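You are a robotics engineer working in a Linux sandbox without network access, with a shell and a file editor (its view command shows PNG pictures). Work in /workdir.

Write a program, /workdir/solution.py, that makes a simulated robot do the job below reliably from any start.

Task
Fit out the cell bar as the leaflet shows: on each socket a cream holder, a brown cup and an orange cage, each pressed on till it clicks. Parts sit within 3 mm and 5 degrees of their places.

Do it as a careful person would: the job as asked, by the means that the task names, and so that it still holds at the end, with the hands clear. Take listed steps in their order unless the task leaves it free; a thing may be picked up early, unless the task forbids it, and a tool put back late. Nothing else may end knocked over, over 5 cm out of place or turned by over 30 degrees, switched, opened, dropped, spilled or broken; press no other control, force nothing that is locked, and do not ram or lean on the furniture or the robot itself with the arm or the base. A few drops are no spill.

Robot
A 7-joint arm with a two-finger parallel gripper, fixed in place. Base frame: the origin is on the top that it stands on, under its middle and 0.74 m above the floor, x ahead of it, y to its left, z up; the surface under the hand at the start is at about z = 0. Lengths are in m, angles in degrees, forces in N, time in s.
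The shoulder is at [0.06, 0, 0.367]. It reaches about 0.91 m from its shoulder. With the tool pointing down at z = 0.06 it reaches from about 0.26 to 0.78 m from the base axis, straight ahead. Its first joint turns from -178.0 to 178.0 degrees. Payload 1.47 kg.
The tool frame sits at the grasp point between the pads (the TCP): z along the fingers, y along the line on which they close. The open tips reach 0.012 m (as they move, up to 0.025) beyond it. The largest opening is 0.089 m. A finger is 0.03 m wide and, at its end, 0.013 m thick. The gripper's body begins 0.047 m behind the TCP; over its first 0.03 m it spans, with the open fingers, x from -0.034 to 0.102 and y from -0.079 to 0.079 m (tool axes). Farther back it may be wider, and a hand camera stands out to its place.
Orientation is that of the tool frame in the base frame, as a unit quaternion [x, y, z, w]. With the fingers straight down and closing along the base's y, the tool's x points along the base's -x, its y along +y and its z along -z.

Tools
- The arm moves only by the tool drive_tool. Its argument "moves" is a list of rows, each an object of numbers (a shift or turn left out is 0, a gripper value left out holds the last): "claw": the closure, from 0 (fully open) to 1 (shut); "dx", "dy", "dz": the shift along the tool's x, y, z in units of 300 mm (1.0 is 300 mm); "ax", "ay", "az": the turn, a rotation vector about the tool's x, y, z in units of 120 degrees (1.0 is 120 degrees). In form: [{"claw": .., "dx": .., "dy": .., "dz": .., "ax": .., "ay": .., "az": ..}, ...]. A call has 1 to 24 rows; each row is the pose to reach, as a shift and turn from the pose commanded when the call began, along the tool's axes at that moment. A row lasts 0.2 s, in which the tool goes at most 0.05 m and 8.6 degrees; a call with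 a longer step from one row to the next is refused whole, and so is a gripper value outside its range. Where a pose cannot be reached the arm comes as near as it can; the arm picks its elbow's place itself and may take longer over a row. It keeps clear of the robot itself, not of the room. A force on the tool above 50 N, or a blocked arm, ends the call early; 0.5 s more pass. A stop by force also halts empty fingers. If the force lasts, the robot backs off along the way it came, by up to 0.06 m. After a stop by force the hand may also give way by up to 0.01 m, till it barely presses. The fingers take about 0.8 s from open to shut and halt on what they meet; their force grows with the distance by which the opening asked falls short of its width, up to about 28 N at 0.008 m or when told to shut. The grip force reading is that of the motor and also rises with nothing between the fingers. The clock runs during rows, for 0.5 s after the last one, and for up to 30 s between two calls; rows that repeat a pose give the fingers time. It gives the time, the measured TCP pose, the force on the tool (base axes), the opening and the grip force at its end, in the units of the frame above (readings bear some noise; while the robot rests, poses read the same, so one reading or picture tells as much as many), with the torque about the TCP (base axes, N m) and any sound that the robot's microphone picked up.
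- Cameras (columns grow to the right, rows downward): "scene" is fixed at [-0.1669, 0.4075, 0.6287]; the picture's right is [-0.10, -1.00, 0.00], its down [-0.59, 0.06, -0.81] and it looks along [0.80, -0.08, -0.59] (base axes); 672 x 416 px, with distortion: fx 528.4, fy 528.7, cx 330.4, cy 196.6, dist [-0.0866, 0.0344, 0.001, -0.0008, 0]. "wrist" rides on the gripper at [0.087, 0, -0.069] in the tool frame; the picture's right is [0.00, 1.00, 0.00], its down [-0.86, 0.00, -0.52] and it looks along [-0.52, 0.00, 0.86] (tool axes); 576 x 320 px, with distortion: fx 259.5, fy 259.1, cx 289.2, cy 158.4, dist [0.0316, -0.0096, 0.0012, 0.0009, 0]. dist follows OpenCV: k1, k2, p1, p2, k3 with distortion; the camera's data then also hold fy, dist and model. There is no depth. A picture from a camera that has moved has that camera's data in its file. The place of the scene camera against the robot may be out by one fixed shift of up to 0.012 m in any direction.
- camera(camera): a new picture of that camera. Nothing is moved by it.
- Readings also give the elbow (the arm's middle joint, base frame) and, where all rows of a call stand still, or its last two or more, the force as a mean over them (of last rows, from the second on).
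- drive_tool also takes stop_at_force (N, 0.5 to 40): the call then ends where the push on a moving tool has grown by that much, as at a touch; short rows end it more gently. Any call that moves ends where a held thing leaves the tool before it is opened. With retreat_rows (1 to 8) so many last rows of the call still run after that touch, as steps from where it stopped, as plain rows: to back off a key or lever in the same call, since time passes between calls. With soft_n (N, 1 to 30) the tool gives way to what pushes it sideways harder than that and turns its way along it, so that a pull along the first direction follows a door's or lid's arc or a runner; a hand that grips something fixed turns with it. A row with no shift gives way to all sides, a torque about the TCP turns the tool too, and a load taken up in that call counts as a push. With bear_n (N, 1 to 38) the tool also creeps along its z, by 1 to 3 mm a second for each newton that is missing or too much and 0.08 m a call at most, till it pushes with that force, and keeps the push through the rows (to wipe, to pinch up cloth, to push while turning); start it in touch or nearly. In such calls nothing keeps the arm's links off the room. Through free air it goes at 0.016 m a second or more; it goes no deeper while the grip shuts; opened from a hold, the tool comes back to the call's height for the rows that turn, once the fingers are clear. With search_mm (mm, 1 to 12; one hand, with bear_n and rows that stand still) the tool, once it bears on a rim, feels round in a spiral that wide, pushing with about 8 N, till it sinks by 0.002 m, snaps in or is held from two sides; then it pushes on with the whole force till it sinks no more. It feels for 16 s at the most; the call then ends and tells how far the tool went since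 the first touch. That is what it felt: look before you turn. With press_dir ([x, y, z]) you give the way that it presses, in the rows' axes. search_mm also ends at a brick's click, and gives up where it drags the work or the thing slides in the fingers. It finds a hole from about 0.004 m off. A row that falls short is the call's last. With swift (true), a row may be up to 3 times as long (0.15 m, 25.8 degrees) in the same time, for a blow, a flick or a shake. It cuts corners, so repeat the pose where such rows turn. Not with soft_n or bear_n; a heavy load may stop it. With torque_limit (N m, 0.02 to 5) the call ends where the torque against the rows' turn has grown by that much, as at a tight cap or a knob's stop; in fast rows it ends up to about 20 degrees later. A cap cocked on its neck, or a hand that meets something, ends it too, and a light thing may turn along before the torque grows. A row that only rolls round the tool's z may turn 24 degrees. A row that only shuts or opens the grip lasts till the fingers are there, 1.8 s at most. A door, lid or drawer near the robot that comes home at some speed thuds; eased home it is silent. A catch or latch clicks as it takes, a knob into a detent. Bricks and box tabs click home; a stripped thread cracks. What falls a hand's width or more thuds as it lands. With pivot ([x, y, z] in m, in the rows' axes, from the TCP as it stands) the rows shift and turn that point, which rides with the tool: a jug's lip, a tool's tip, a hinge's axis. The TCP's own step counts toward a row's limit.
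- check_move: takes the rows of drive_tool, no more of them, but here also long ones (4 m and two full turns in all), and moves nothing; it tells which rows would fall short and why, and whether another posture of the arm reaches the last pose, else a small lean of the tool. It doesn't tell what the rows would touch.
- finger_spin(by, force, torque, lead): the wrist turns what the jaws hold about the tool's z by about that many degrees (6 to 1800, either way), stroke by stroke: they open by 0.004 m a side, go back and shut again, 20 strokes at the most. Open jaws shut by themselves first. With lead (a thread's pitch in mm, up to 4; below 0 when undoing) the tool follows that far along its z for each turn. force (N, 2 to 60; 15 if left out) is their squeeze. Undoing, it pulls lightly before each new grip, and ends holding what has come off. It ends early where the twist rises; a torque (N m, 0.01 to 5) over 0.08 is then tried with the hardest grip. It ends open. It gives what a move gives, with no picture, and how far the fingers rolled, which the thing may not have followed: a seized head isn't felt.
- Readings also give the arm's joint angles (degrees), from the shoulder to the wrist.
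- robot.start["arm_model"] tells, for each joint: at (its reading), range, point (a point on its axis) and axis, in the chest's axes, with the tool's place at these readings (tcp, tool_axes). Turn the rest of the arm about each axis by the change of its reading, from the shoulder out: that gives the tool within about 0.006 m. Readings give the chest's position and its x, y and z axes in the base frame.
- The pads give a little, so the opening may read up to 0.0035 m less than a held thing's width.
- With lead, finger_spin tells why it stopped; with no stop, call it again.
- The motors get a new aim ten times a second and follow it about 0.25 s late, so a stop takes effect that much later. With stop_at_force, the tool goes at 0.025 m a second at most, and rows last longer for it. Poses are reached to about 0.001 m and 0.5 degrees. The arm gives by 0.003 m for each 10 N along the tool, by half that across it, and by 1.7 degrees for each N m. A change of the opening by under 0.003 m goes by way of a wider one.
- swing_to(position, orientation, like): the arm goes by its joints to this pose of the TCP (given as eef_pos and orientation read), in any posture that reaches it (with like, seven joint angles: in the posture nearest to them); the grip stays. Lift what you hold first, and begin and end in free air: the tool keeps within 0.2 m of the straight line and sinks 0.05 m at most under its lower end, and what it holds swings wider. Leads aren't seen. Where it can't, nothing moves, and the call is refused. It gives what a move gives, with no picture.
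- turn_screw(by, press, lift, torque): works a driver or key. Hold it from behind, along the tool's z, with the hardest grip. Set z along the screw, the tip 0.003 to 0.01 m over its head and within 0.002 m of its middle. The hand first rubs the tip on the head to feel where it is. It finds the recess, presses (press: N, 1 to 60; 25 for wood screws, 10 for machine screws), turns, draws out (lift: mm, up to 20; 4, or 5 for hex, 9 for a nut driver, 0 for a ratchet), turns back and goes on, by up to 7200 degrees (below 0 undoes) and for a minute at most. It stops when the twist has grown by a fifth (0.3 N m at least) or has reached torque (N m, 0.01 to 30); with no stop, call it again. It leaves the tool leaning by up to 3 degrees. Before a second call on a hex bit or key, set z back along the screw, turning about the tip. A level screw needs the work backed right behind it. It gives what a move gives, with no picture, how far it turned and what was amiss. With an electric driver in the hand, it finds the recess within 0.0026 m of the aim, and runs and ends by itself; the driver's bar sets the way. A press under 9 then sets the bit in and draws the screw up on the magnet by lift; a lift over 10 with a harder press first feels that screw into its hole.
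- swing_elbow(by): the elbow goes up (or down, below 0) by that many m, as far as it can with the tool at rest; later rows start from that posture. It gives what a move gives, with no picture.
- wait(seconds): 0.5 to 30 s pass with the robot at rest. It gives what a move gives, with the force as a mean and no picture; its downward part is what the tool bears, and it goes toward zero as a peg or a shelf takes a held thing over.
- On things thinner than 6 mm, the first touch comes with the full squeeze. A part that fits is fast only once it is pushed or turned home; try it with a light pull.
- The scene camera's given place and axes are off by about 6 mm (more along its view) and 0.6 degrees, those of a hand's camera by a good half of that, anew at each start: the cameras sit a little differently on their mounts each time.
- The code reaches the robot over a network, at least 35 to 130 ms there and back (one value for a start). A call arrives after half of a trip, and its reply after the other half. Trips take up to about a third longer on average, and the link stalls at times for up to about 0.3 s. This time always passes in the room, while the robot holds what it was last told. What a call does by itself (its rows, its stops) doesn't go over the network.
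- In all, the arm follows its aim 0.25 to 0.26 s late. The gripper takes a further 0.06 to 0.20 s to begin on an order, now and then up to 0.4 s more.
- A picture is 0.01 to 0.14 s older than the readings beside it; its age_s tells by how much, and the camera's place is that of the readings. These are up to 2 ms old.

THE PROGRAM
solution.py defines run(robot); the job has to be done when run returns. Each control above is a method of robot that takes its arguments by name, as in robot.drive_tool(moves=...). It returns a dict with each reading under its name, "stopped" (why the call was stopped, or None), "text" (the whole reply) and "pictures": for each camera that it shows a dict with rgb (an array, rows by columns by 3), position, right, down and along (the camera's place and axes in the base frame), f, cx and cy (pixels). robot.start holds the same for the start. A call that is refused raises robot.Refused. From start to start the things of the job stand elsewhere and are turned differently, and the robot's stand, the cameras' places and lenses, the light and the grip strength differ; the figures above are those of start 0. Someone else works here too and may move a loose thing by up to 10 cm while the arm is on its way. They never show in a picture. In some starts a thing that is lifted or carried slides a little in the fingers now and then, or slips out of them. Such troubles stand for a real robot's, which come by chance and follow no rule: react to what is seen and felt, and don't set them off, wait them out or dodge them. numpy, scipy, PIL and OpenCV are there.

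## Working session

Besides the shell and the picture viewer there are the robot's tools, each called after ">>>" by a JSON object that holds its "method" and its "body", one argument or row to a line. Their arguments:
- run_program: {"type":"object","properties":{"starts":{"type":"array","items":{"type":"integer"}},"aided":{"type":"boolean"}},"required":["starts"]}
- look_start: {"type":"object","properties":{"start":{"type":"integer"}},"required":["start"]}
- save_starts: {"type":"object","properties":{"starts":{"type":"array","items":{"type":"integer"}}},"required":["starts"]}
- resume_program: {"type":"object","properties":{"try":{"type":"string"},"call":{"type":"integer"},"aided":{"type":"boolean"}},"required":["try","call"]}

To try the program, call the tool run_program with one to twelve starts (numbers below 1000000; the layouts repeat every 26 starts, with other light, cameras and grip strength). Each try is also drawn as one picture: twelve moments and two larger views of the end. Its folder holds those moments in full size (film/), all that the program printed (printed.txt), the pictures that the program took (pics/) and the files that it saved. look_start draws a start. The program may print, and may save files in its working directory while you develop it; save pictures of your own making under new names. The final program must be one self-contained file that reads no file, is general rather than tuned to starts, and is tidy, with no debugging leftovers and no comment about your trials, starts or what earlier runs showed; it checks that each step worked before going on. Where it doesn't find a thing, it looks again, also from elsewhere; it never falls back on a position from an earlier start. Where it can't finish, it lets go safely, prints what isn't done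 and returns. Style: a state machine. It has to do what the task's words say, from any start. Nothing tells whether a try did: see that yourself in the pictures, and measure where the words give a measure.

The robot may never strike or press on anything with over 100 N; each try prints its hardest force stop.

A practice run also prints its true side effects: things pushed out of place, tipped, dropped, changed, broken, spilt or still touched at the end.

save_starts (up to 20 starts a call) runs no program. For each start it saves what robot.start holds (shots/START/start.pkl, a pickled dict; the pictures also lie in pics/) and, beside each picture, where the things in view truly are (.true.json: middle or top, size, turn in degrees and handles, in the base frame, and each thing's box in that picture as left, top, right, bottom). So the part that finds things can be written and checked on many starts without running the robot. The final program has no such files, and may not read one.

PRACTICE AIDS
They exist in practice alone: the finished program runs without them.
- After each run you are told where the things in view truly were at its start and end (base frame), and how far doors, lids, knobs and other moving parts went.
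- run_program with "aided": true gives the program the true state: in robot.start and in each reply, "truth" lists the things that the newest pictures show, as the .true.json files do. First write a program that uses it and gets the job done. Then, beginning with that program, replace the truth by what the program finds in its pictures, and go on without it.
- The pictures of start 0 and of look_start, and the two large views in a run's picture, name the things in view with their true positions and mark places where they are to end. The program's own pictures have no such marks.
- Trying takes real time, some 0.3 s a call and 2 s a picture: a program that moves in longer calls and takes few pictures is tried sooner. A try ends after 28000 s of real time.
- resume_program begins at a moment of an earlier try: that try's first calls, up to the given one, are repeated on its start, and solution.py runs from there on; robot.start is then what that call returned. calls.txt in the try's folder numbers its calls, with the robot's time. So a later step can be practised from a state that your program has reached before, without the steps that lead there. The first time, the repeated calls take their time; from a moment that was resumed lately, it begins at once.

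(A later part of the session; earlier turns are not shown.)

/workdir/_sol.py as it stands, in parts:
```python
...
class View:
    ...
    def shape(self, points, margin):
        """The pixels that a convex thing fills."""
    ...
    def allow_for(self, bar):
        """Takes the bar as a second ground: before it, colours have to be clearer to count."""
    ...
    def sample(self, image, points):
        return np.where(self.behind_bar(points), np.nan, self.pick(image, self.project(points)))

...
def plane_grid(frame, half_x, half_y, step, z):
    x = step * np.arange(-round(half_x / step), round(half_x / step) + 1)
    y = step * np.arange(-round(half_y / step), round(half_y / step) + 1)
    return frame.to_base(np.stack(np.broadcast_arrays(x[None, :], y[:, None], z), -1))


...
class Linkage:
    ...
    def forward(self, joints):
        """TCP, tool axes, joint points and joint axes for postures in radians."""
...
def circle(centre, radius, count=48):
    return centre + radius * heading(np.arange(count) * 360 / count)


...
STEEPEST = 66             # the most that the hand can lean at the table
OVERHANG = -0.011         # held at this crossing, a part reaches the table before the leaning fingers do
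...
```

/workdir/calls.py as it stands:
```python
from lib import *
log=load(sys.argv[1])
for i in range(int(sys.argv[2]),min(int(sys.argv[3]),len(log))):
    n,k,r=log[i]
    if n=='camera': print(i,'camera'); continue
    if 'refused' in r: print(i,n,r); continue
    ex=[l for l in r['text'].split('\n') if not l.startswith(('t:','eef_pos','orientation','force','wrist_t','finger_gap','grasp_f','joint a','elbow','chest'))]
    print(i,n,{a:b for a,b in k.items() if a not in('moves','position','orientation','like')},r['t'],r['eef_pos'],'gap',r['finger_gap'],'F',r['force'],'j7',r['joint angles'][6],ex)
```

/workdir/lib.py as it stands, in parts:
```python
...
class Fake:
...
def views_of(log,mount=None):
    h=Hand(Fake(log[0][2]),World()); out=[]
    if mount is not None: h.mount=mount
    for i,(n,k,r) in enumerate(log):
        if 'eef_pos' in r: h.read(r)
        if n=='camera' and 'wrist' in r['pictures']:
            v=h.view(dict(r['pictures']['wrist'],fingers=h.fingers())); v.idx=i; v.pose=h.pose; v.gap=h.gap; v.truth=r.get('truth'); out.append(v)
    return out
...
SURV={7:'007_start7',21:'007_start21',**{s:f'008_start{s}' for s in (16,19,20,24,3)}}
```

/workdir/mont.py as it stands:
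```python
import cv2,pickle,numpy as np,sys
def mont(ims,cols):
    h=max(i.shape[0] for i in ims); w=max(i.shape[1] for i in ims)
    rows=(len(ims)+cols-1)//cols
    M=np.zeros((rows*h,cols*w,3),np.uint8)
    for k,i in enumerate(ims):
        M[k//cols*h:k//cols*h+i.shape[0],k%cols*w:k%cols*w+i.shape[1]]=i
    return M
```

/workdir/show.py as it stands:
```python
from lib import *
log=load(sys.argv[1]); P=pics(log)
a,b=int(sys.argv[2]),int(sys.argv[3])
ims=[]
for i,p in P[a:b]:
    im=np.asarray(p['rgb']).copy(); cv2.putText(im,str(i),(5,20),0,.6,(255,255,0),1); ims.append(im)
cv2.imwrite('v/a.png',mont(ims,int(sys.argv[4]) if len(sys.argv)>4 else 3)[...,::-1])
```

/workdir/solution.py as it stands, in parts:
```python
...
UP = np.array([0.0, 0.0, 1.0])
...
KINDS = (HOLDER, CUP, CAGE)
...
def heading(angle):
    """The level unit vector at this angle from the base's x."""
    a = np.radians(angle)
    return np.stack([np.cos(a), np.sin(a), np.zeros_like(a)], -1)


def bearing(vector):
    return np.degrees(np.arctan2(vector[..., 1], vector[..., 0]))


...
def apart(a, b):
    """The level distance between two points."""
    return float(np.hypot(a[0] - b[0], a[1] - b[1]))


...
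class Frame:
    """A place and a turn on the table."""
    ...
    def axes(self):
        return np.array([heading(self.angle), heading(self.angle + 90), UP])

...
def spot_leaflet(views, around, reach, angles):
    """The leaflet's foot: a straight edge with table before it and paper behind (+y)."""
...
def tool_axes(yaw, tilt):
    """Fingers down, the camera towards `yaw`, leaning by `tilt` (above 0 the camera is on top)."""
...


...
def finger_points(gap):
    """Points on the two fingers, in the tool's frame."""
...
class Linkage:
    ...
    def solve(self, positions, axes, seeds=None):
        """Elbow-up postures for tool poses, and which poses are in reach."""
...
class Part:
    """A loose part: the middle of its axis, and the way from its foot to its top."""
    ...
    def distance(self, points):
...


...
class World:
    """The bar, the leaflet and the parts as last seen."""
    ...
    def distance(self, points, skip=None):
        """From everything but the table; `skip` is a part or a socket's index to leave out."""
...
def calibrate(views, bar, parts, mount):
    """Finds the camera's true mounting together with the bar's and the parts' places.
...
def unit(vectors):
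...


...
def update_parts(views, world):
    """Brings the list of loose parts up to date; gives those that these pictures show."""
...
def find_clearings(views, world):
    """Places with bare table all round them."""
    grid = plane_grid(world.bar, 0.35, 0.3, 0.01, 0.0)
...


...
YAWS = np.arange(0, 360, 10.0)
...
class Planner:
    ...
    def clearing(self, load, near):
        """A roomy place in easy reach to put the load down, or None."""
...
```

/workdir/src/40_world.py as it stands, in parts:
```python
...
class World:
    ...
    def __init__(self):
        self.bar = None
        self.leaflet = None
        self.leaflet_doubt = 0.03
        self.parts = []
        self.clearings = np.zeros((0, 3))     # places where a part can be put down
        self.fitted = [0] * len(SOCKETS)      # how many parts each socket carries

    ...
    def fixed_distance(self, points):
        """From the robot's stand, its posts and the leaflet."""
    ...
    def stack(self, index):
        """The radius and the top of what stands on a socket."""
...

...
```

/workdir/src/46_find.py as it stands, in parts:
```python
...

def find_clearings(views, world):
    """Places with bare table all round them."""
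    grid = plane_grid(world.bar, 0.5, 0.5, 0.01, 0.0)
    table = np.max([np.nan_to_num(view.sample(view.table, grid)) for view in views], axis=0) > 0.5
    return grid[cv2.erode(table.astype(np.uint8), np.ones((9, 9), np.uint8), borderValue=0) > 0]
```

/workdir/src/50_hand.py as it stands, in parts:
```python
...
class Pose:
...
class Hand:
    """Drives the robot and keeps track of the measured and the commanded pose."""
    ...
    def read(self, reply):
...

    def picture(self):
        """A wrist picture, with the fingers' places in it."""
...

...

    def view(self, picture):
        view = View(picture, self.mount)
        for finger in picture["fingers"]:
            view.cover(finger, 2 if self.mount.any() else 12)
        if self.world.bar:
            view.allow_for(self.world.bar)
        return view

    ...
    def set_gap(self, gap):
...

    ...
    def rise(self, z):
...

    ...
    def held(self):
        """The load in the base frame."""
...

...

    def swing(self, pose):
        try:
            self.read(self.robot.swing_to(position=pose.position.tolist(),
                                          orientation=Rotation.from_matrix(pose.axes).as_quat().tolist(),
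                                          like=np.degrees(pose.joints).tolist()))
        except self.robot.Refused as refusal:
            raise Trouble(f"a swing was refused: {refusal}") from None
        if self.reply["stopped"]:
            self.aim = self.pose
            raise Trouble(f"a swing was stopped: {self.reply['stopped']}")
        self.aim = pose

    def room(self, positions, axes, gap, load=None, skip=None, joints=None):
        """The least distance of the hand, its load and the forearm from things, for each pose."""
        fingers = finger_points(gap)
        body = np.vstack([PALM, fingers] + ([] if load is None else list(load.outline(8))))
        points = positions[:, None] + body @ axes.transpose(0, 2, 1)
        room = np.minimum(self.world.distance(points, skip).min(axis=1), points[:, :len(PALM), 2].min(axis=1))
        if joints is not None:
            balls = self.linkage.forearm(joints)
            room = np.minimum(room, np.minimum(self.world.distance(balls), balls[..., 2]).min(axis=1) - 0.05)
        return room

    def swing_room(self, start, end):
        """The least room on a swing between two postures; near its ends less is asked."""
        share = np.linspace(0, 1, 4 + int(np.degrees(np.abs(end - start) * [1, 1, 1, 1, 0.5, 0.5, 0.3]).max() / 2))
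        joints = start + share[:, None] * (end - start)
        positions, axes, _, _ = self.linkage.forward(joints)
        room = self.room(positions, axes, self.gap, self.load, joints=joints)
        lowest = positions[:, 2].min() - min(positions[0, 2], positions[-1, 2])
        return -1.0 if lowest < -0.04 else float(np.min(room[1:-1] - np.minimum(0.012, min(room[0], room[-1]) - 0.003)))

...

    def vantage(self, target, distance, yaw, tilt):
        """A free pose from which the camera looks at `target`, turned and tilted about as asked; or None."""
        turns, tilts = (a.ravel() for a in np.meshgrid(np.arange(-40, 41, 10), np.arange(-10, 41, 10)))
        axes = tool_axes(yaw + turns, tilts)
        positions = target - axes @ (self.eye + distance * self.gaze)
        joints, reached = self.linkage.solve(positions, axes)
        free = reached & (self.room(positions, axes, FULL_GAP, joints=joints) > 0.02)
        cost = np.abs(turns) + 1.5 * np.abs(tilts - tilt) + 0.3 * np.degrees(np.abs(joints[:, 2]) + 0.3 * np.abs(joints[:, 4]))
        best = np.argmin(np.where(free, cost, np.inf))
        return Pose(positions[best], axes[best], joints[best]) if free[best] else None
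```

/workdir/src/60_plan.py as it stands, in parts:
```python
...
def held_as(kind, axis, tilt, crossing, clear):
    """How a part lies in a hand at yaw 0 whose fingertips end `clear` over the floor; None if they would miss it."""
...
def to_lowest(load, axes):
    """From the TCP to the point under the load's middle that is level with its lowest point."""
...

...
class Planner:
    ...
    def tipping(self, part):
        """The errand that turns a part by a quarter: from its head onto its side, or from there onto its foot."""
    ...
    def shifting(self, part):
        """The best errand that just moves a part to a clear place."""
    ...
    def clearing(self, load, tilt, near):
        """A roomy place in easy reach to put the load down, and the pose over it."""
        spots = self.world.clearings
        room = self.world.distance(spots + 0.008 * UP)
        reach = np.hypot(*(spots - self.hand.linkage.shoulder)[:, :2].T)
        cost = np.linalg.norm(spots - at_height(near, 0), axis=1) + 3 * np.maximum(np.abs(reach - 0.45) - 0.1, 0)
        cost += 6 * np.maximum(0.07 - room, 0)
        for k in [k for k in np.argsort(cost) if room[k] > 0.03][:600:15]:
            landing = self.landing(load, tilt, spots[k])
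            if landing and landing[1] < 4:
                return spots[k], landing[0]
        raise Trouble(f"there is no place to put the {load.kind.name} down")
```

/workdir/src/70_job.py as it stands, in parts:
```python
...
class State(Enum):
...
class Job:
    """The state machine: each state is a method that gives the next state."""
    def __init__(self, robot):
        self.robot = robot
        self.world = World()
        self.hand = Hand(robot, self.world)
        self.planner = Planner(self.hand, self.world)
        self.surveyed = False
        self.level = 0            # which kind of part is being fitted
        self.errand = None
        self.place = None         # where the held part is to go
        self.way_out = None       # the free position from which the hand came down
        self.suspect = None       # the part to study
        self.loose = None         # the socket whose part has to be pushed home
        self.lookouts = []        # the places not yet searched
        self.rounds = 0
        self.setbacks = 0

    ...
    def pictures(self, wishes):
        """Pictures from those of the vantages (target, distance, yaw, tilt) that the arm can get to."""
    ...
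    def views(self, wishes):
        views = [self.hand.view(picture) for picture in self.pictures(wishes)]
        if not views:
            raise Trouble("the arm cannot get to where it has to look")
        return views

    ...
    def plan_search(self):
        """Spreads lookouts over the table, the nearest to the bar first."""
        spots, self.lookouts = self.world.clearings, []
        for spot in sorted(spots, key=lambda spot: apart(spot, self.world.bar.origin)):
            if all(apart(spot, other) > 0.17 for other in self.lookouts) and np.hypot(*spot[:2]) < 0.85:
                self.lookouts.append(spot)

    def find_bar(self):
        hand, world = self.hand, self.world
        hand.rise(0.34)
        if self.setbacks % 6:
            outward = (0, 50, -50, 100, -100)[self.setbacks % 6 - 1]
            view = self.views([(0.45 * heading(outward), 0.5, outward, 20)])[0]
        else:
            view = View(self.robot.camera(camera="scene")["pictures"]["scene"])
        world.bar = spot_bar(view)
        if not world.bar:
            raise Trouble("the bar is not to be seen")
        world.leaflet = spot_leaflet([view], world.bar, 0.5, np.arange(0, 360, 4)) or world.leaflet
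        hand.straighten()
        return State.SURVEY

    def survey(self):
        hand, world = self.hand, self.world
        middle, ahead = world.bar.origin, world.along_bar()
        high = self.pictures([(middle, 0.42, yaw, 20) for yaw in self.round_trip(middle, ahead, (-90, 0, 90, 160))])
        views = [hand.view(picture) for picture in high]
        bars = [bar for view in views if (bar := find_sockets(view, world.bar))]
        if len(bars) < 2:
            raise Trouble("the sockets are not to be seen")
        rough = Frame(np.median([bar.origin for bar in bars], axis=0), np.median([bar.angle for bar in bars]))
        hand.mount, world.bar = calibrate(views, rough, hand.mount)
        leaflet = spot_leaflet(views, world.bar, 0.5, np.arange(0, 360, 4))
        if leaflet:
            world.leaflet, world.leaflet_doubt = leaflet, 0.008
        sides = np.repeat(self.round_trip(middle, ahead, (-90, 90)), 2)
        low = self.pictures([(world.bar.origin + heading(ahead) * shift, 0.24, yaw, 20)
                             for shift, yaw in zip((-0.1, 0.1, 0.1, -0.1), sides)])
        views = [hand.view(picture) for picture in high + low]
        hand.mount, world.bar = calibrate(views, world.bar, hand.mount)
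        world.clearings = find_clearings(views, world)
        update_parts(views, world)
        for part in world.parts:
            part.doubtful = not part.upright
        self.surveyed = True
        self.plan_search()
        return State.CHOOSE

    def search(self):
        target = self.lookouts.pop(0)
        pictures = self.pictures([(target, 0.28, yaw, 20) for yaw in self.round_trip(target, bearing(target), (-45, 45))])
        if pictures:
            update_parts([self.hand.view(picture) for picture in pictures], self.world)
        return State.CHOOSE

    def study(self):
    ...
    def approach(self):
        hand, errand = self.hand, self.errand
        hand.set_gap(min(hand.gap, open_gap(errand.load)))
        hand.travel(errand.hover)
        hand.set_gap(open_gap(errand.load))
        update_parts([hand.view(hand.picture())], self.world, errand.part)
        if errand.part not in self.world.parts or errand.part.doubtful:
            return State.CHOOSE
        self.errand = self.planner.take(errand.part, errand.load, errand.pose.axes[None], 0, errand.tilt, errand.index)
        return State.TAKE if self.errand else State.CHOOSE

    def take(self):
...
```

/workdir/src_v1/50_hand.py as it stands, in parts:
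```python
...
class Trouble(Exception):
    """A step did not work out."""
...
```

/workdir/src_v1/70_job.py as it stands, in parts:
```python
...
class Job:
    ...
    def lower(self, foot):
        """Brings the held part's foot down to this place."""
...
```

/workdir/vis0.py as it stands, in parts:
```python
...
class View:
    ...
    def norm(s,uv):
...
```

```bash
cd /workdir; cat > sub.py <<'E'
def sub(p,pairs):
    s=open(p).read()
    for a,b in pairs:
        assert a in s,(p,a)
        s=s.replace(a,b)
    open(p,'w').write(s)
E
python - <<'E'
from sub import sub
sub('src/50_hand.py',[("""        if self.world.bar:
            view.allow_for(self.world.bar)
""","""        if bar:
            view.allow_for(bar)
"""),("def view(self, picture):","def view(self, picture, bar=None):")])
sub('src/70_job.py',[
("        views = [self.hand.view(picture) for picture in self.pictures(wishes)]\n","        views = [self.hand.view(picture, self.world.bar) for picture in self.pictures(wishes)]\n"),
("        hand.rise(0.34)\n","        world.bar = None\n        hand.rise(0.34)\n"),
("""        views = [hand.view(picture) for picture in high + low]
        hand.mount, world.bar = calibrate(views, world.bar, hand.mount)
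""","""        hand.mount, world.bar = calibrate([hand.view(picture) for picture in high + low], world.bar, hand.mount)
        views = [hand.view(picture, world.bar) for picture in high + low]
"""),
("""        if pictures:
            update_parts([self.hand.view(picture) for picture in pictures], self.world)
""","""        if pictures:
            update_parts([self.hand.view(picture, self.world.bar) for picture in pictures], self.world)
"""),
("update_parts([hand.view(hand.picture())], self.world, errand.part)","update_parts([hand.view(hand.picture(), self.world.bar)], self.world, errand.part)"),
])
E
cat > exp/rec.py <<'E'


import pickle as _pickle, time as _time, io as _io, contextlib as _ctx, re as _re, copy as _copy
_CAP = globals().get('_CAP', (900, 1500))
class _Recorder:
    def __init__(self, robot):
        self._r = robot; self.t0 = _time.time(); self.start = robot.start; self.Refused = robot.Refused; self.log = [('start', {}, robot.start)]; self.states = []
    def __getattr__(self, name):
        f = getattr(self._r, name)
        def call(**kw):
            if len(self.log) > _CAP[0] or _time.time() - self.t0 > _CAP[1]:
                raise SystemExit('DEV CAP')
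            try:
                rep = f(**kw)
            except self.Refused as e:
                self.log.append((name, kw, {'refused': str(e)})); raise
            self.log.append((name, kw, rep)); return rep
        return call
def _desc(p):
    return '%s(%.3f,%.3f,%.3f %s%s)' % (p.kind.name, *p.centre, 'up' if p.upright else 'ly%.0f' % bearing(p.axis) if p.lying else 'down', '?' if p.doubtful else '')
def _wrap(name):
    f = getattr(Job, name)
    def g(self):
        w = self.world; before = list(w.parts); n = len(_rec.log)
        _rec.states.append((n, name, self.hand.mount.copy(), w.bar and (w.bar.origin, w.bar.angle), w.leaflet and (w.leaflet.origin, w.leaflet.angle), list(w.fitted),
                            [(KINDS.index(p.kind), p.centre.copy(), p.axis.copy(), p.doubtful, p.studied, bool(self.errand and p is self.errand.part)) for p in w.parts]))
        print('#%d %s' % (n, name), end=' ')
        load = self.hand.load
        out = f(self)
        if name == 'choose' and out is State.APPROACH:
            e = self.errand; print('\n ', _desc(e.part), '->', e.index, 'tilt %.0f/%.0f x %.3f cost %.1f' % (np.degrees(np.arcsin(e.pose.axes[2, 0])), e.tilt, e.load.centre[0], e.cost), end=' ')
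        if name == 'press':
            print('miss', (1000 * (self.hand.held().centre - UP * load.kind.height / 2 - self.place)).round(1), end=' ')
        if name == 'survey':
            print(self.hand.mount.round(4), w.bar, [sum(p.kind is k for p in w.parts) for k in KINDS], [_desc(p) for p in w.parts if p.doubtful], end=' ')
        elif name not in ('take', 'put_down'):
            print(*['+' + _desc(p) for p in w.parts if p not in before], *['-' + _desc(p) for p in before if p not in w.parts], end=' ')
        return out
    setattr(Job, name, g)
for _s in State:
    if _s is not State.DONE: _wrap(_s.name.lower())
_run = run
def run(robot):
    global _rec
    _rec = rec = _Recorder(robot); t = _time.time(); c = _time.process_time(); out = _io.StringIO()
    try:
        with _ctx.redirect_stdout(out):
            _run(rec)
    finally:
        _pickle.dump(rec.log, open('log.pkl', 'wb')); _pickle.dump(rec.states, open('states.pkl', 'wb')); open('dbg.txt', 'w').write(out.getvalue())
        print('\n'.join(m[:130] for m in _re.findall(r'(?:[A-Z_]{4,}: |!!|Not done|All five).*', out.getvalue())[:14]))
        print('real %.0f s cpu %.0f s' % (_time.time() - t, _time.process_time() - c))
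E
cat > exp/e6.py <<'E'


def _until(job, state, stop=State.CHOOSE):
    while state is not stop:
        state = getattr(job, state.name.lower())()
def _tip(job, part, step):
    pl, kind = job.planner, part.kind
    if part.upright:
        e = pl.take(part, held_as(kind, UP, 0, OVERHANG, kind.height - 0.011), tool_axes(YAWS, 0), 0, STEEPEST)
    else:
        if step == 1: part.axis = -part.axis
        e = pl.tipping(part)
    if not e:
        print('!! no errand', kind.name, step); return None
    job.errand = e; part.studied = True
    _until(job, State.APPROACH)
    put = job.world.parts[-1]; job.suspect = put; job.study()
    got = min((p for p in job.world.parts if p.kind is kind), key=lambda p: apart(p.centre, put.centre))
    print('\n!! step', step, 'put', _desc(put), 'seen', _desc(got), 'call', len(_rec.log))
    return put, got
def run(robot):
    job = Job(robot)
    _until(job, State.FIND_BAR)
    for kind in KINDS:
      try:
        part = min((p for p in job.world.parts if p.kind is kind), key=lambda p: abs(np.hypot(*p.centre[:2]) - 0.5) - job.world.distance(p.centre[None], p)[0])
        for step in range(4):
            r = _tip(job, part, step)
            if not r: break
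            put, part = r
            if step in (0, 2):
                if not part.lying: break
                if part.axis @ put.axis < 0: part.axis = -part.axis
            elif step == 1:
                if part.lying: break
                part.axis = -UP
      except Trouble as t:
        print('!!', t); job.hand.load and job.hand.set_gap(0.04); job.hand.load = None; job.hand.rise(0.15)
E
cat src/*.py exp/e6.py exp/rec.py > solution.py; python -c "import solution"; cat > t12.py <<'E'
from lib import *
# offline: can the tip errands be planned?
cal=pickle.load(open('cal.pkl','rb'))
s=3; mount,(o,a),parts=cal[s]; w=World(); w.bar=Frame(o,a)
log=load(SURV[s]); V=views_of(log,mount)
for v in V: v.allow_for(w.bar)
w.leaflet=spot_leaflet(V[:4],w.bar,.5,np.arange(0,360,4)); w.leaflet_doubt=.008
w.clearings=find_clearings(V,w); print(len(w.clearings)); update_parts(V,w)
h=Hand(Fake(log[0][2]),w); pl=Planner(h,w)
for kind in KINDS:
    for axis in (heading(30),-UP):
        p=Part(kind,np.array([.5,.0,kind.radius if axis[2]==0 else kind.height/2]),axis)
        t=time.time(); e=pl.tipping(p)
        if not e: print(kind.name,axis,None); continue
        sp,po=pl.clearing(e.load,e.tilt,p.centre)
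        print(kind.name,axis,e.load.centre,e.load.axis,e.cost,sp,po.position,np.degrees(po.joints).round(),to_lowest(e.load,po.axes),(finger_points(.02)@po.axes[2]).min(),'%.1f'%(time.time()-t))
E
python t12.py
```

```text
1068
holder [0.866 0.5   0.   ] [-0.011   0.      0.0166] [1. 0. 0.] 0.5633506170426722 [ 0.3646 -0.1712  0.    ] [ 0.3746 -0.1676  0.1119] [ -9.  47.  -1. 101. -26.  94. 164.] [-0.01   -0.0037 -0.0279] -0.024121304437333492 0.1
holder [-0. -0. -1.] [-0.011   0.      0.0215] [0. 0. 1.] 0.023796506356130315 [ 0.3646 -0.1712  0.    ] [ 0.3788 -0.166   0.1145] [ -9.  47.  -1. 100. -26.  95. 164.] [-0.0143 -0.0052 -0.0305] -0.024121304437333492 0.3
cup [0.866 0.5   0.   ] [-0.0112  0.      0.0218] [ 0.9976  0.     -0.0698] 0.5981384250148942 [ 0.3646 -0.1712  0.    ] [ 0.379  -0.166   0.1115] [ -9.  48.  -1. 100. -26.  95. 164.] [-0.0144 -0.0052 -0.0275] -0.024121304437333492 0.1
cup [-0. -0. -1.] [-0.011   0.      0.0209] [0. 0. 1.] 0.023798892000884656 [ 0.3646 -0.1712  0.    ] [ 0.3783 -0.1662  0.111 ] [ -9.  48.  -1. 100. -26.  95. 164.] [-0.0138 -0.005  -0.027 ] -0.024121304437333492 0.2
cage [0.866 0.5   0.   ] [-0.0121  0.      0.0208] [ 0.9511  0.     -0.309 ] 0.6094732744425084 [ 0.3646 -0.1712  0.    ] [ 0.3778 -0.1664  0.1387] [ -9.  44.  -1. 101. -26.  97. 163.] [-0.0132 -0.0048 -0.0547] -0.024121304437333492 0.1
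cage [-0. -0. -1.] [-0.011   0.      0.0473] [0. 0. 1.] 0.023696154548326756 [ 0.3646 -0.1712  0.    ] [ 0.401  -0.158   0.1392] [ -7.  47.  -1.  95. -25. 100. 163.] [-0.0364 -0.0133 -0.0552] -0.024121304437333492 0.3
```

```bash
cd /workdir; cat > t13.py <<'E'
from lib import *
cal=pickle.load(open('cal.pkl','rb'))
ims=[]
for s in (3,16,21,7):
    mount,(o,a),parts=cal[s]; w=World(); w.bar=Frame(o,a)
    log=load(SURV[s]); V=views_of(log,mount)
    for v in V: v.allow_for(w.bar)
    C=find_clearings(V,w)
    g=plane_grid(Frame(np.array([.35,0,0]),0),.65,.75,.003,0.)
    im=np.zeros(g.shape[:2]+(3,))
    for v in V[::-1]:
        c=np.stack([v.sample(v.rgb[...,k],g) for k in range(3)],-1); ok=~np.isnan(c[...,0]); im[ok]=c[ok]
    im=im.astype(np.uint8)
    for c in C: im[int((c[1]+.75)/.003),int((c[0]+.3)/.003)]=(255,255,0)
    cv2.circle(im,(100,250),5,(255,0,0),-1)
    ims.append(im[::-1])
cv2.imwrite('v/a.png',mont(ims,4)[...,::-1])
E
python t13.py
```

```text
(no output)
```

View /workdir/v/a.png

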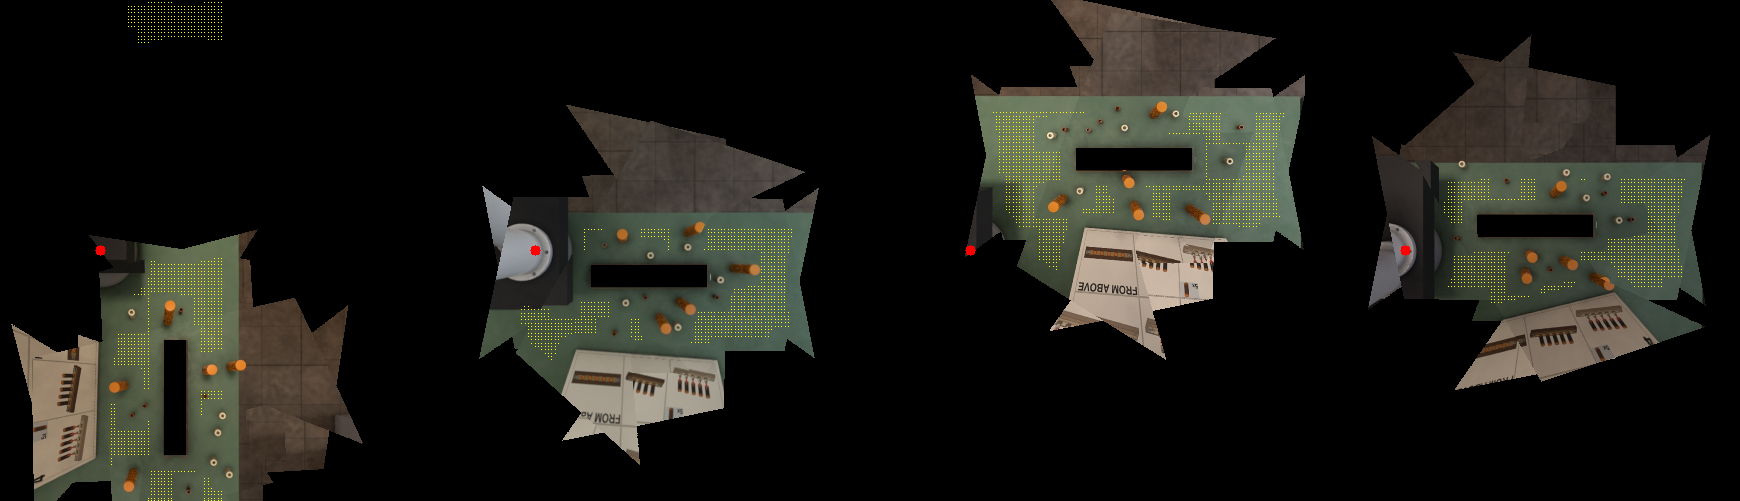

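```bash
cd /workdir; python - <<'E'
from sub import sub
sub('src/46_find.py',[('''def find_clearings(views, world):
    """Places with bare table all round them."""
    grid = plane_grid(world.bar, 0.5, 0.5, 0.01, 0.0)
    table = np.max([np.nan_to_num(view.sample(view.table, grid)) for view in views], axis=0) > 0.5
''','''def find_table(views, world):
    """Places well inside the table's edges, with nothing on them but the bar or known parts."""
    grid = plane_grid(world.bar, 0.5, 0.5, 0.01, 0.0)
    table = np.max([np.nan_to_num(view.sample(view.table, grid)) for view in views], axis=0) > 0.5
    table |= (world.distance(grid) < 0.015) & (world.fixed_distance(grid) > 0.015)
''')])
sub('src/40_world.py',[("self.clearings = np.zeros((0, 3))     # places where a part can be put down","self.table = np.zeros((0, 3))         # places that are known to be on the table")])
sub('src/60_plan.py',[("self.world.clearings","self.world.table")])
sub('src/70_job.py',[("""        world.clearings = find_clearings(views, world)
        update_parts(views, world)
""","""        update_parts(views, world)
        world.table = find_table(views, world)
"""),("""        spots, self.lookouts = self.world.clearings, []
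        for spot in sorted(spots, key""","""        self.lookouts = []
        for spot in sorted(self.world.table, key""")])
E
cat src/*.py exp/e6.py exp/rec.py > solution.py; python -c "import solution"
```

```text
(no output)
```

>>> {"method": "run_program", "body": {
  "starts": [0],
  "aided": true
}}

```text
start 0: the program ran to its end; ended at 111 s after 61 calls; force stops 0; side effects: none; picture: runs/012_start0/film.png
truly, at the start (base frame, m): cup holder middle [0.545, 0.38, 0.008], turned -24.0 degrees; cell cup middle [0.585, 0.393, 0.008], turned 147.0 degrees; queen cage middle [0.468, 0.134, 0.034], turned 178.0 degrees; cup holder middle [0.549, 0.428, 0.008], turned -23.0 degrees; cell cup middle [0.586, 0.333, 0.008], turned -85.0 degrees; queen cage middle [0.639, 0.41, 0.034], turned 154.0 degrees; cup holder middle [0.708, 0.154, 0.008], turned 67.0 degrees; cell cup middle [0.37, 0.38, 0.008], turned -106.0 degrees; queen cage middle [0.709, 0.233, 0.034], turned -163.0 degrees; cup holder middle [0.412, 0.351, 0.008], turned 153.0 degrees; cell cup middle [0.337, 0.17, 0.008], turned 132.0 degrees; queen cage middle [0.402, 0.225, 0.034], turned -94.0 degrees; cup holder middle [0.31, 0.398, 0.008], turned -125.0 degrees; cell cup middle [0.468, 0.358, 0.008], turned 25.0 degrees; queen cage middle [0.38, 0.141, 0.034], turned -126.0 degrees
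truly, at the end (base frame, m): cup holder middle [0.545, 0.38, 0.008], turned -24.0 degrees; cell cup middle [0.585, 0.393, 0.008], turned 147.0 degrees; queen cage middle [0.467, 0.158, 0.014], turned -110.0 degrees; cup holder middle [0.549, 0.428, 0.008], turned -23.0 degrees; cell cup middle [0.586, 0.333, 0.008], turned -85.0 degrees; queen cage middle [0.639, 0.41, 0.034], turned 154.0 degrees; cup holder middle [0.708, 0.154, 0.008], turned 67.0 degrees; cell cup middle [0.252, 0.29, 0.006], turned -53.0 degrees; queen cage middle [0.709, 0.233, 0.034], turned -163.0 degrees; cup holder middle [0.412, 0.351, 0.008], turned 153.0 degrees; cell cup middle [0.337, 0.17, 0.008], turned 132.0 degrees; queen cage middle [0.402, 0.225, 0.034], turned -94.0 degrees; cup holder middle [0.31, 0.399, 0.008], turned -115.0 degrees; cell cup middle [0.468, 0.358, 0.008], turned 25.0 degrees; queen cage middle [0.38, 0.141, 0.034], turned -126.0 degrees; cell bar leaflet middle [0.573, -0.059, 0.133], turned -172.0 degrees
!! a swing was refused: it found no way there; nothing moved
!! a swing was refused: it found no way there; nothing moved
!! step 0 put cage(0.470,0.156,0.025 ly-20?) seen cage(0.467,0.158,0.013 ly160) call 62
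!! no errand cage 1
real 78 s cpu 28 s
```

```bash
cd /workdir; cat runs/012_start0/dbg.txt; echo; python calls.py 012_start0 17 64 | cut -c1-230; python - <<'E'
from lib import *
L=load('012_start0')
for i,(n,k,r) in enumerate(L):
    if 'refused' in r: print(i,k, L[i-1][2]['joint angles'],L[i-1][2]['eef_pos'])
E
```

```text
#1 find_bar  #2 survey [-0.0008  0.0042  0.008  -0.0045 -0.0066 -0.0049] Frame(origin=array([0.49016313, 0.27463206, 0.        ]), angle=np.float64(0.018723470761089624)) [5, 5, 5] [] #18 approach  #21 take #25 carry !! a swing was refused: it found no way there; nothing moved
#28 approach +holder(0.311,0.399,0.008 up?) #31 take #36 carry !! a swing was refused: it found no way there; nothing moved
#39 approach  #41 take #46 carry  #47 put_down #50 let_go  #52 study +cage(0.467,0.158,0.013 ly160) +cup(0.252,0.291,0.006 ly-176?) -cage(0.470,0.156,0.025 ly-20?) 
!! step 0 put cage(0.470,0.156,0.025 ly-20?) seen cage(0.467,0.158,0.013 ly160) call 62
!! no errand cage 1

17 camera
18 drive_tool {} 46.4 [0.3912, 0.2578, 0.1399] gap 0.0319 F [-1.4, 0.6, 0.3] j7 -101.0 ['mean force: [-0.01, 0.01, 0.05]', "joints allow a turn about the tool's z of: [280.0, -70.0]"]
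19 swing_to {} 48.2 [0.2991, 0.4018, 0.1137] gap 0.0319 F [0.4, 0.5, -0.4] j7 -100.4 []
20 camera
21 drive_tool {'stop_at_force': 6} 52.5 [0.3004, 0.4009, 0.0326] gap 0.0319 F [0.5, 0.0, 0.3] j7 -99.4 ["joints allow a turn about the tool's z of: [320.0, -120.0]"]
22 drive_tool {} 53.5 [0.2996, 0.4011, 0.0292] gap 0.0319 F [-0.3, 0.1, -0.4] j7 -99.2 ["joints allow a turn about the tool's z of: [320.0, -120.0]"]
23 drive_tool {} 54.7 [0.2996, 0.401, 0.0292] gap 0.0188 F [0.3, 0.0, 0.0] j7 -99.2 ['mean force: [-0.14, 0.07, 0.17]', "joints allow a turn about the tool's z of: [320.0, -120.0]"]
24 drive_tool {} 56.5 [0.3003, 0.4029, 0.1126] gap 0.0188 F [0.0, -0.4, 0.2] j7 -100.5 ["joints allow a turn about the tool's z of: [320.0, -120.0]"]
25 swing_to {'refused': 'it found no way there; nothing moved'}
26 drive_tool {} 57.9 [0.3004, 0.4029, 0.1124] gap 0.0396 F [-0.6, 0.7, -0.1] j7 -100.5 ['mean force: [0.33, 0.13, -0.04]', "joints allow a turn about the tool's z of: [320.0, -120.0]"]
27 drive_tool {} 58.9 [0.2995, 0.4022, 0.1495] gap 0.0396 F [0.9, 0.5, -0.6] j7 -100.4 ["joints allow a turn about the tool's z of: [320.0, -80.0]"]
28 drive_tool {} 60.3 [0.2993, 0.4022, 0.1492] gap 0.0249 F [0.2, -0.6, 0.0] j7 -100.4 ['mean force: [0.23, 0.07, 0.12]', "joints allow a turn about the tool's z of: [320.0, -80.0]"]
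29 swing_to {} 61.2 [0.3609, 0.385, 0.1125] gap 0.0249 F [0.3, 0.0, -0.3] j7 -98.5 []
30 camera
31 drive_tool {'stop_at_force': 6} 65.5 [0.3627, 0.3839, 0.0306] gap 0.0249 F [0.3, -0.1, -0.4] j7 -98.2 ["joints allow a turn about the tool's z of: [320.0, -120.0]"]
32 drive_tool {} 66.5 [0.3602, 0.3861, 0.0294] gap 0.0249 F [-0.8, -0.2, -0.2] j7 -97.8 ["joints allow a turn about the tool's z of: [320.0, -120.0]"]
33 drive_tool {} 67.5 [0.3599, 0.386, 0.0279] gap 0.0249 F [0.3, -0.1, -1.2] j7 -97.8 ["joints allow a turn about the tool's z of: [320.0, -120.0]"]
34 drive_tool {} 68.7 [0.3598, 0.3858, 0.029] gap 0.0119 F [0.8, 0.0, 0.6] j7 -97.8 ['mean force: [-0.16, -0.36, 0.36]', "joints allow a turn about the tool's z of: [320.0, -120.0]"]
35 drive_tool {} 70.5 [0.3605, 0.3853, 0.1133] gap 0.0119 F [-0.3, 0.6, -0.6] j7 -97.3 ["joints allow a turn about the tool's z of: [310.0, -120.0]"]
36 swing_to {'refused': 'it found no way there; nothing moved'}
37 drive_tool {} 71.9 [0.3607, 0.3853, 0.1131] gap 0.0397 F [0.3, 0.5, -0.1] j7 -97.3 ['mean force: [0.26, -0.24, -0.12]', "joints allow a turn about the tool's z of: [310.0, -120.0]"]
38 drive_tool {} 72.9 [0.3609, 0.3846, 0.1502] gap 0.0397 F [0.3, -0.3, -0.3] j7 -97.3 ["joints allow a turn about the tool's z of: [310.0, -120.0]"]
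39 swing_to {} 75.2 [0.4623, 0.1441, 0.1655] gap 0.0397 F [0.1, 0.9, -0.7] j7 -100.4 []
40 camera
41 drive_tool {'stop_at_force': 6} 80.2 [0.4635, 0.1422, 0.0852] gap 0.0397 F [-0.2, -0.1, 0.4] j7 -100.3 ["joints allow a turn about the tool's z of: [320.0, -120.0]"]
42 drive_tool {} 81.2 [0.4621, 0.1425, 0.0815] gap 0.0397 F [-0.1, 0.6, 0.2] j7 -100.1 ["joints allow a turn about the tool's z of: [320.0, -120.0]"]
43 drive_tool {} 82.2 [0.4624, 0.1436, 0.0818] gap 0.0397 F [-0.1, -0.1, 1.9] j7 -100.0 ["joints allow a turn about the tool's z of: [320.0, -120.0]"]
44 drive_tool {} 83.4 [0.4624, 0.1436, 0.0817] gap 0.0268 F [-0.2, -0.3, 0.6] j7 -100.0 ['mean force: [0.1, -0.06, 0.19]', "joints allow a turn about the tool's z of: [320.0, -120.0]"]
45 drive_tool {} 85.2 [0.4615, 0.1423, 0.1649] gap 0.0268 F [-0.2, 0.3, 0.6] j7 -100.4 ["joints allow a turn about the tool's z of: [280.0, -80.0]"]
46 swing_to {} 88.1 [0.5065, 0.1415, 0.1395] gap 0.0268 F [0.3, -0.3, -1.4] j7 -155.2 []
47 drive_tool {'stop_at_force': 6} 91.8 [0.5075, 0.1394, 0.0668] gap 0.0268 F [-0.4, -0.6, 0.1] j7 -156.0 ["joints allow a turn about the tool's z of: [340.0, -20.0]"]
48 drive_tool {} 92.8 [0.5065, 0.1416, 0.0636] gap 0.0268 F [-0.5, -0.4, -0.8] j7 -155.9 ["joints allow a turn about the tool's z of: [340.0, -20.0]"]
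49 drive_tool {'stop_at_force': 2} 95.5 [0.5066, 0.1427, 0.0553] gap 0.0268 F [0.5, 0.6, -0.7] j7 -155.7 ["joints allow a turn about the tool's z of: [340.0, -20.0]", "stopped in row 11: the force on the tool changed by as much as
50 drive_tool {} 96.9 [0.5066, 0.1427, 0.0553] gap 0.0399 F [0.1, -0.8, -0.2] j7 -155.7 ['mean force: [0.09, -0.03, 0.12]', "joints allow a turn about the tool's z of: [340.0, -20.0]"]
51 drive_tool {} 98.7 [0.5076, 0.1399, 0.1406] gap 0.0399 F [1.0, 0.7, 0.4] j7 -154.3 ["joints allow a turn about the tool's z of: [350.0, -50.0]"]
52 swing_to {} 101.2 [0.5071, 0.1399, 0.1503] gap 0.0399 F [-0.1, -0.1, -0.2] j7 -142.7 []
53 swing_to {} 102.7 [0.4396, 0.1719, 0.1228] gap 0.0399 F [-0.2, 0.0, 0.3] j7 -107.3 []
54 drive_tool {} 104.0 [0.4397, 0.1719, 0.1228] gap 0.0883 F [-0.1, -0.5, 0.0] j7 -107.4 ['mean force: [0.0, -0.01, 0.09]', "joints allow a turn about the tool's z of: [340.0, -80.0]"]
55 camera
56 swing_to {} 106.5 [0.4866, 0.1865, 0.1229] gap 0.0883 F [0.2, 1.3, 0.4] j7 -30.5 []
57 camera
58 swing_to {} 108.7 [0.5004, 0.1399, 0.1224] gap 0.0883 F [-1.0, -0.1, 0.6] j7 34.2 []
59 camera
60 swing_to {} 111.2 [0.4542, 0.1255, 0.1229] gap 0.0883 F [0.2, -0.1, 0.4] j7 111.9 []
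61 camera
25 {'position': [0.2950056141230489, 0.4186234382293409, 0.1142184849533419], 'orientation': [0.6869987102175038, -0.4810416756346442, 0.44614217893214325, 0.3123921168015918], 'like': [77.79241970395634, 67.95741440522, -1.1038604360977948, 60.49124309439584, -31.116186847183187, 110.14771282157663, 152.62494191974]} [58.1, 21.7, 1.0, 129.0, -0.6, 29.2, -100.5] [0.3003, 0.4029, 0.1126]
36 {'position': [0.3727993687260174, 0.4272712895474556, 0.11063905530226216], 'orientation': [0.7263100172470602, -0.419335283972712, 0.4716712402156558, 0.27231951750751354], 'like': [74.07763205053077, 68.20889599610179, -1.6002720949528566, 61.615168199164934, -41.85017812935955, 102.21814389399348, 144.40624498692827]} [51.0, 24.3, 1.0, 124.4, -0.7, 31.3, -97.3] [0.3605, 0.3853, 0.1133]
```

View /workdir/runs/012_start0/film.png

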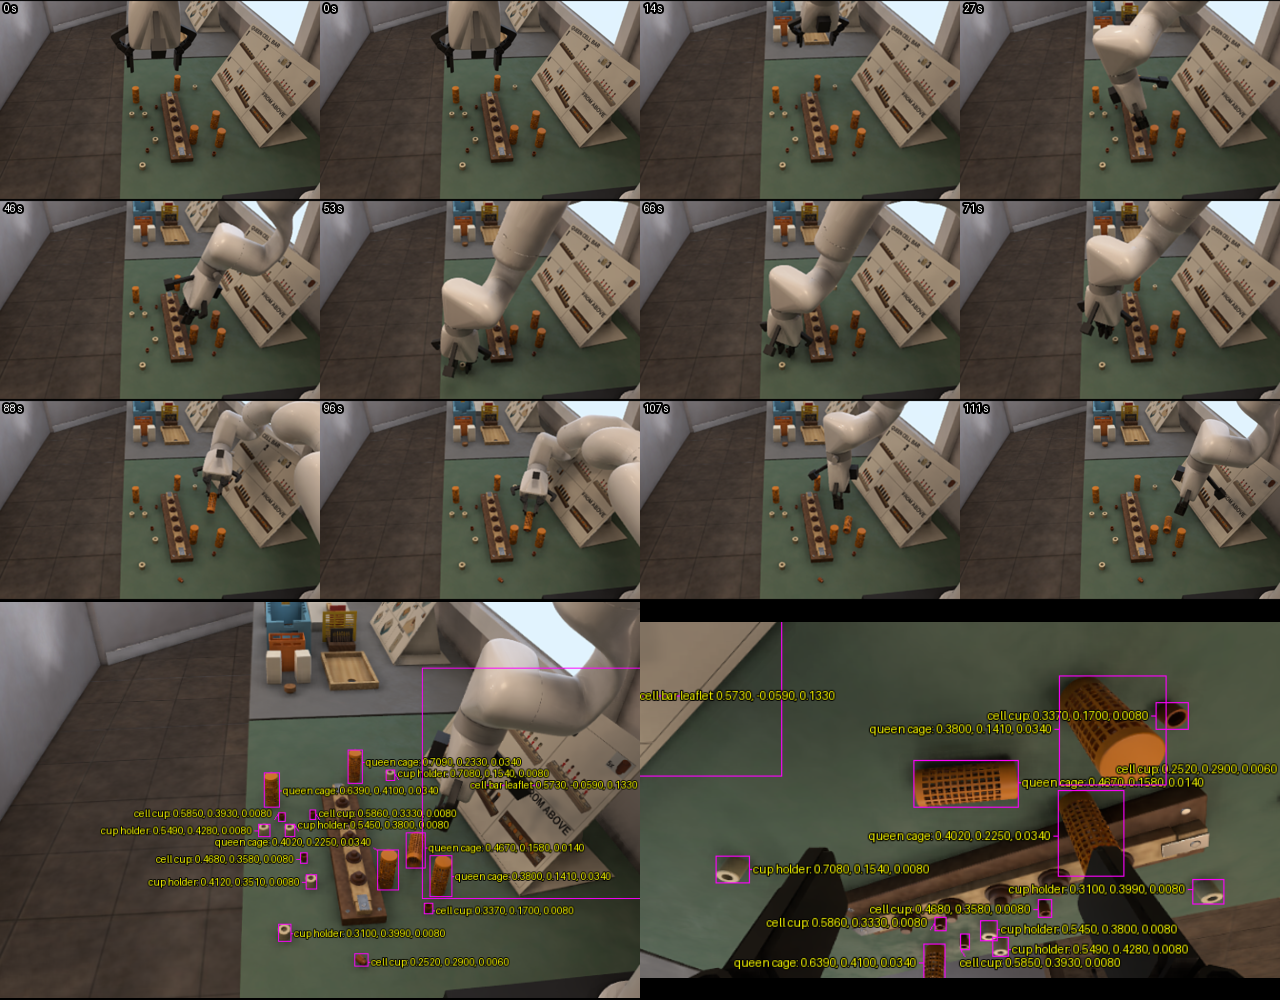

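```bash
cd /workdir; python show.py 012_start0 11 15 2; python - <<'E'
from lib import *
L=load('012_start0'); h=Hand(Fake(L[0][2]),World())
for i,(n,k,r) in enumerate(L):
    if n=='swing_to':
        a=np.radians(next(x[2]['joint angles'] for x in L[i-1::-1] if 'joint angles' in x[2])); b=np.radians(k['like'])
        J=a+np.linspace(0,1,40)[:,None]*(b-a); P,A,_,_=h.linkage.forward(J)
        line=P[0]+np.linspace(0,1,40)[:,None]*(P[-1]-P[0])
        print(i,'refused' in r,'dev %.3f sink %.3f'%(np.linalg.norm(P-line,axis=1).max(),P[:,2].min()-min(P[0,2],P[-1,2])),np.degrees(b-a).round())
print([t for t in L[61][2]['truth'] if 'cage' in t['name']][:1] if isinstance(L[61][2]['truth'],list) else L[61][2]['truth'])
E
```

```text
2 False dev 0.011 sink 0.000 [-22.  25.  -6. -24.  13.  14. -14.]
4 False dev 0.006 sink -0.002 [  1. -12.  -1.  20.   9. -30.  61.]
6 False dev 0.012 sink -0.007 [  3.  -3.   2.   6. -39. -13. 120.]
8 False dev 0.007 sink -0.005 [ -1.  13.   4. -23.  -1.  38.  88.]
10 False dev 0.014 sink 0.000 [  7.   4.   2.  26.  -2. -26.  17.]
12 False dev 0.015 sink 0.000 [-11.  26.  -1. -44.   1.  13. -17.]
14 False dev 0.022 sink -0.011 [ -16.  -12.    5.   24.   46.  -27. -224.]
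16 False dev 0.020 sink 0.000 [ 14. -26.  -0.  41.  18. -16.  -8.]
19 False dev 0.009 sink 0.000 [ 31.  13.  -7. -15. -47.   7.   0.]
25 True dev 0.035 sink -0.033 [ 20.  46.  -2. -69. -31.  81. 253.]
29 False dev 0.002 sink 0.000 [-6.  8. -2. -5.  1. -3.  2.]
36 True dev 0.037 sink -0.034 [ 23.  44.  -3. -63. -41.  71. 242.]
39 False dev 0.021 sink 0.000 [-31. -11.  -2.  13.   1.  -2.  -3.]
46 False dev 0.029 sink -0.008 [-14.  61.  -1. -84.  25.  84. -56.]
52 False dev 0.032 sink -0.023 [ 16. -53.  -6.  75. -21. -83.  12.]
53 False dev 0.006 sink 0.000 [  7.  -5.   0.  16. -24. -16.  37.]
56 False dev 0.008 sink -0.000 [ -3.  12.   4. -23.  13.  24.  77.]
58 False dev 0.001 sink -0.001 [-11.  -1.   0.   1.  19.  -1.  65.]
60 False dev 0.008 sink -0.001 [  1. -12.   1.  23.  13. -24.  78.]
[{'name': 'queen cage', 'centre': [0.467, 0.158, 0.014], 'size': [0.027, 0.027, 0.068], 'yaw': -110.0, 'tilt': 90, 'foot_top_z': [-0.005, 0.032]}]
```

View /workdir/v/a.png

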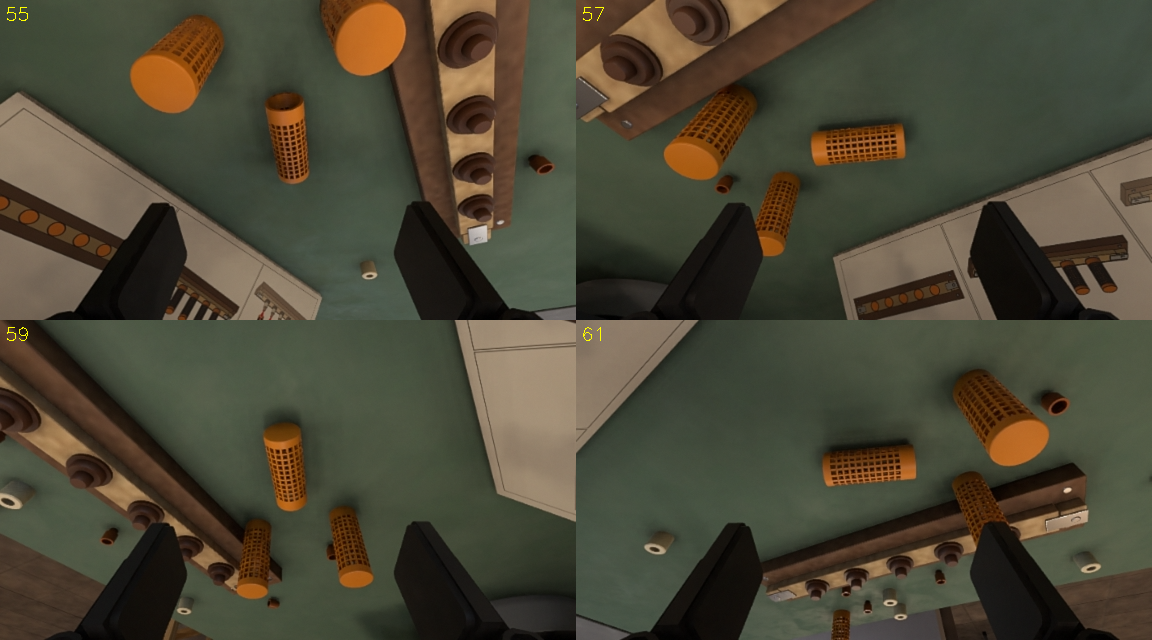

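```bash
cd /workdir; python - <<'E'
p='src/50_hand.py'; s=open(p).read()
a=s.index('    def swing(self, pose):'); b=s.index('    def room(')
s=s[:a]+'''    def swing(self, pose):
        """Goes by the joints to a pose; False if the robot finds no way."""
        try:
            self.read(self.robot.swing_to(position=pose.position.tolist(),
                                          orientation=Rotation.from_matrix(pose.axes).as_quat().tolist(),
                                          like=np.degrees(pose.joints).tolist()))
        except self.robot.Refused:
            return False
        self.aim = self.pose if self.reply["stopped"] else pose
        if self.reply["stopped"]:
            raise Trouble(f"a swing was stopped: {self.reply['stopped']}")
        return True

'''+s[b:]
a=s.index('    def swing_room('); b=s.index('    def vantage(')
s=s[:a]+'''    def is_clear(self, start, end):
        """Whether a swing between two postures keeps off things; one that starts or ends near them may stay so."""
        share = np.linspace(0, 1, 4 + int(np.degrees(np.abs(end - start) * [1, 1, 1, 1, 0.5, 0.5, 0.3]).max() / 2))
        joints = start + share[:, None] * (end - start)
        positions, axes, _, _ = self.linkage.forward(joints)
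        room = self.room(positions, axes, self.gap, self.load, joints=joints)
        sag = positions[[0, -1], 2].min() - positions[:, 2].min()
        return sag < 0.025 and room.min() >= min(0.012, room[0] - 0.003, room[-1] - 0.003)

    def detours(self, goal):
        """Higher poses with a clear swing to them and a clear one on to the goal."""
        start = self.pose.joints
        seeds = start + np.array([0.5, 0, 1, 0.25, 0.75])[:, None] * (goal.joints - start)
        places, axes, _, _ = self.linkage.forward(seeds)
        for z in (0.16, 0.21, 0.27, 0.34):
            for spots in (places, 0.45 * unit(places * [1, 1, 0])):
                positions = spots * [1, 1, 0] + z * UP
                joints, reached = self.linkage.solve(positions, axes, seeds)
                for k in np.flatnonzero(reached & (self.room(positions, axes, self.gap, self.load, joints=joints) > 0.015)):
                    moves = np.linalg.norm(positions[k] - self.pose.position) > 0.01
                    if moves and self.is_clear(start, joints[k]) and self.is_clear(joints[k], goal.joints):
                        yield Pose(positions[k], axes[k], joints[k])

    def travel(self, goal):
        """Swings to a pose, by a detour if the direct way is not clear."""
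        for _ in range(4):
            if self.is_clear(self.pose.joints, goal.joints) and self.swing(goal):
                return
            if not any(map(self.swing, self.detours(goal))):
                break
        raise Trouble("there is no clear way for the arm")

'''+s[b:]
open(p,'w').write(s)
from sub import sub
sub('exp/e6.py',[("""        e = pl.tipping(part)
""","""        e = pl.tipping(part)
        if not e and (e := pl.shifting(part)):
            job.errand = e; part.studied = True
            _until(job, State.APPROACH)
            put = job.world.parts[-1]; job.suspect = put; job.study()
            part = min((p for p in job.world.parts if p.kind is kind), key=lambda p: apart(p.centre, put.centre))
            print('\\n!! shift put', _desc(put), 'seen', _desc(part), 'call', len(_rec.log))
            if part.axis @ put.axis < 0: part.axis = -part.axis
            e = pl.tipping(part)
"""),("    job = Job(robot)\n","""    job = Job(robot)
    _c = job.planner.clearing
    job.planner.clearing = lambda load, tilt, near: _c(load, tilt, max(job.world.table, key=lambda s: min(job.world.distance(s[None] + .008 * UP)[0], .12) - .3 * abs(np.hypot(*s[:2]) - .42)))
""")])
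E
cat src/*.py exp/e6.py exp/rec.py > solution.py; python -c "import solution"
```

```text
(no output)
```

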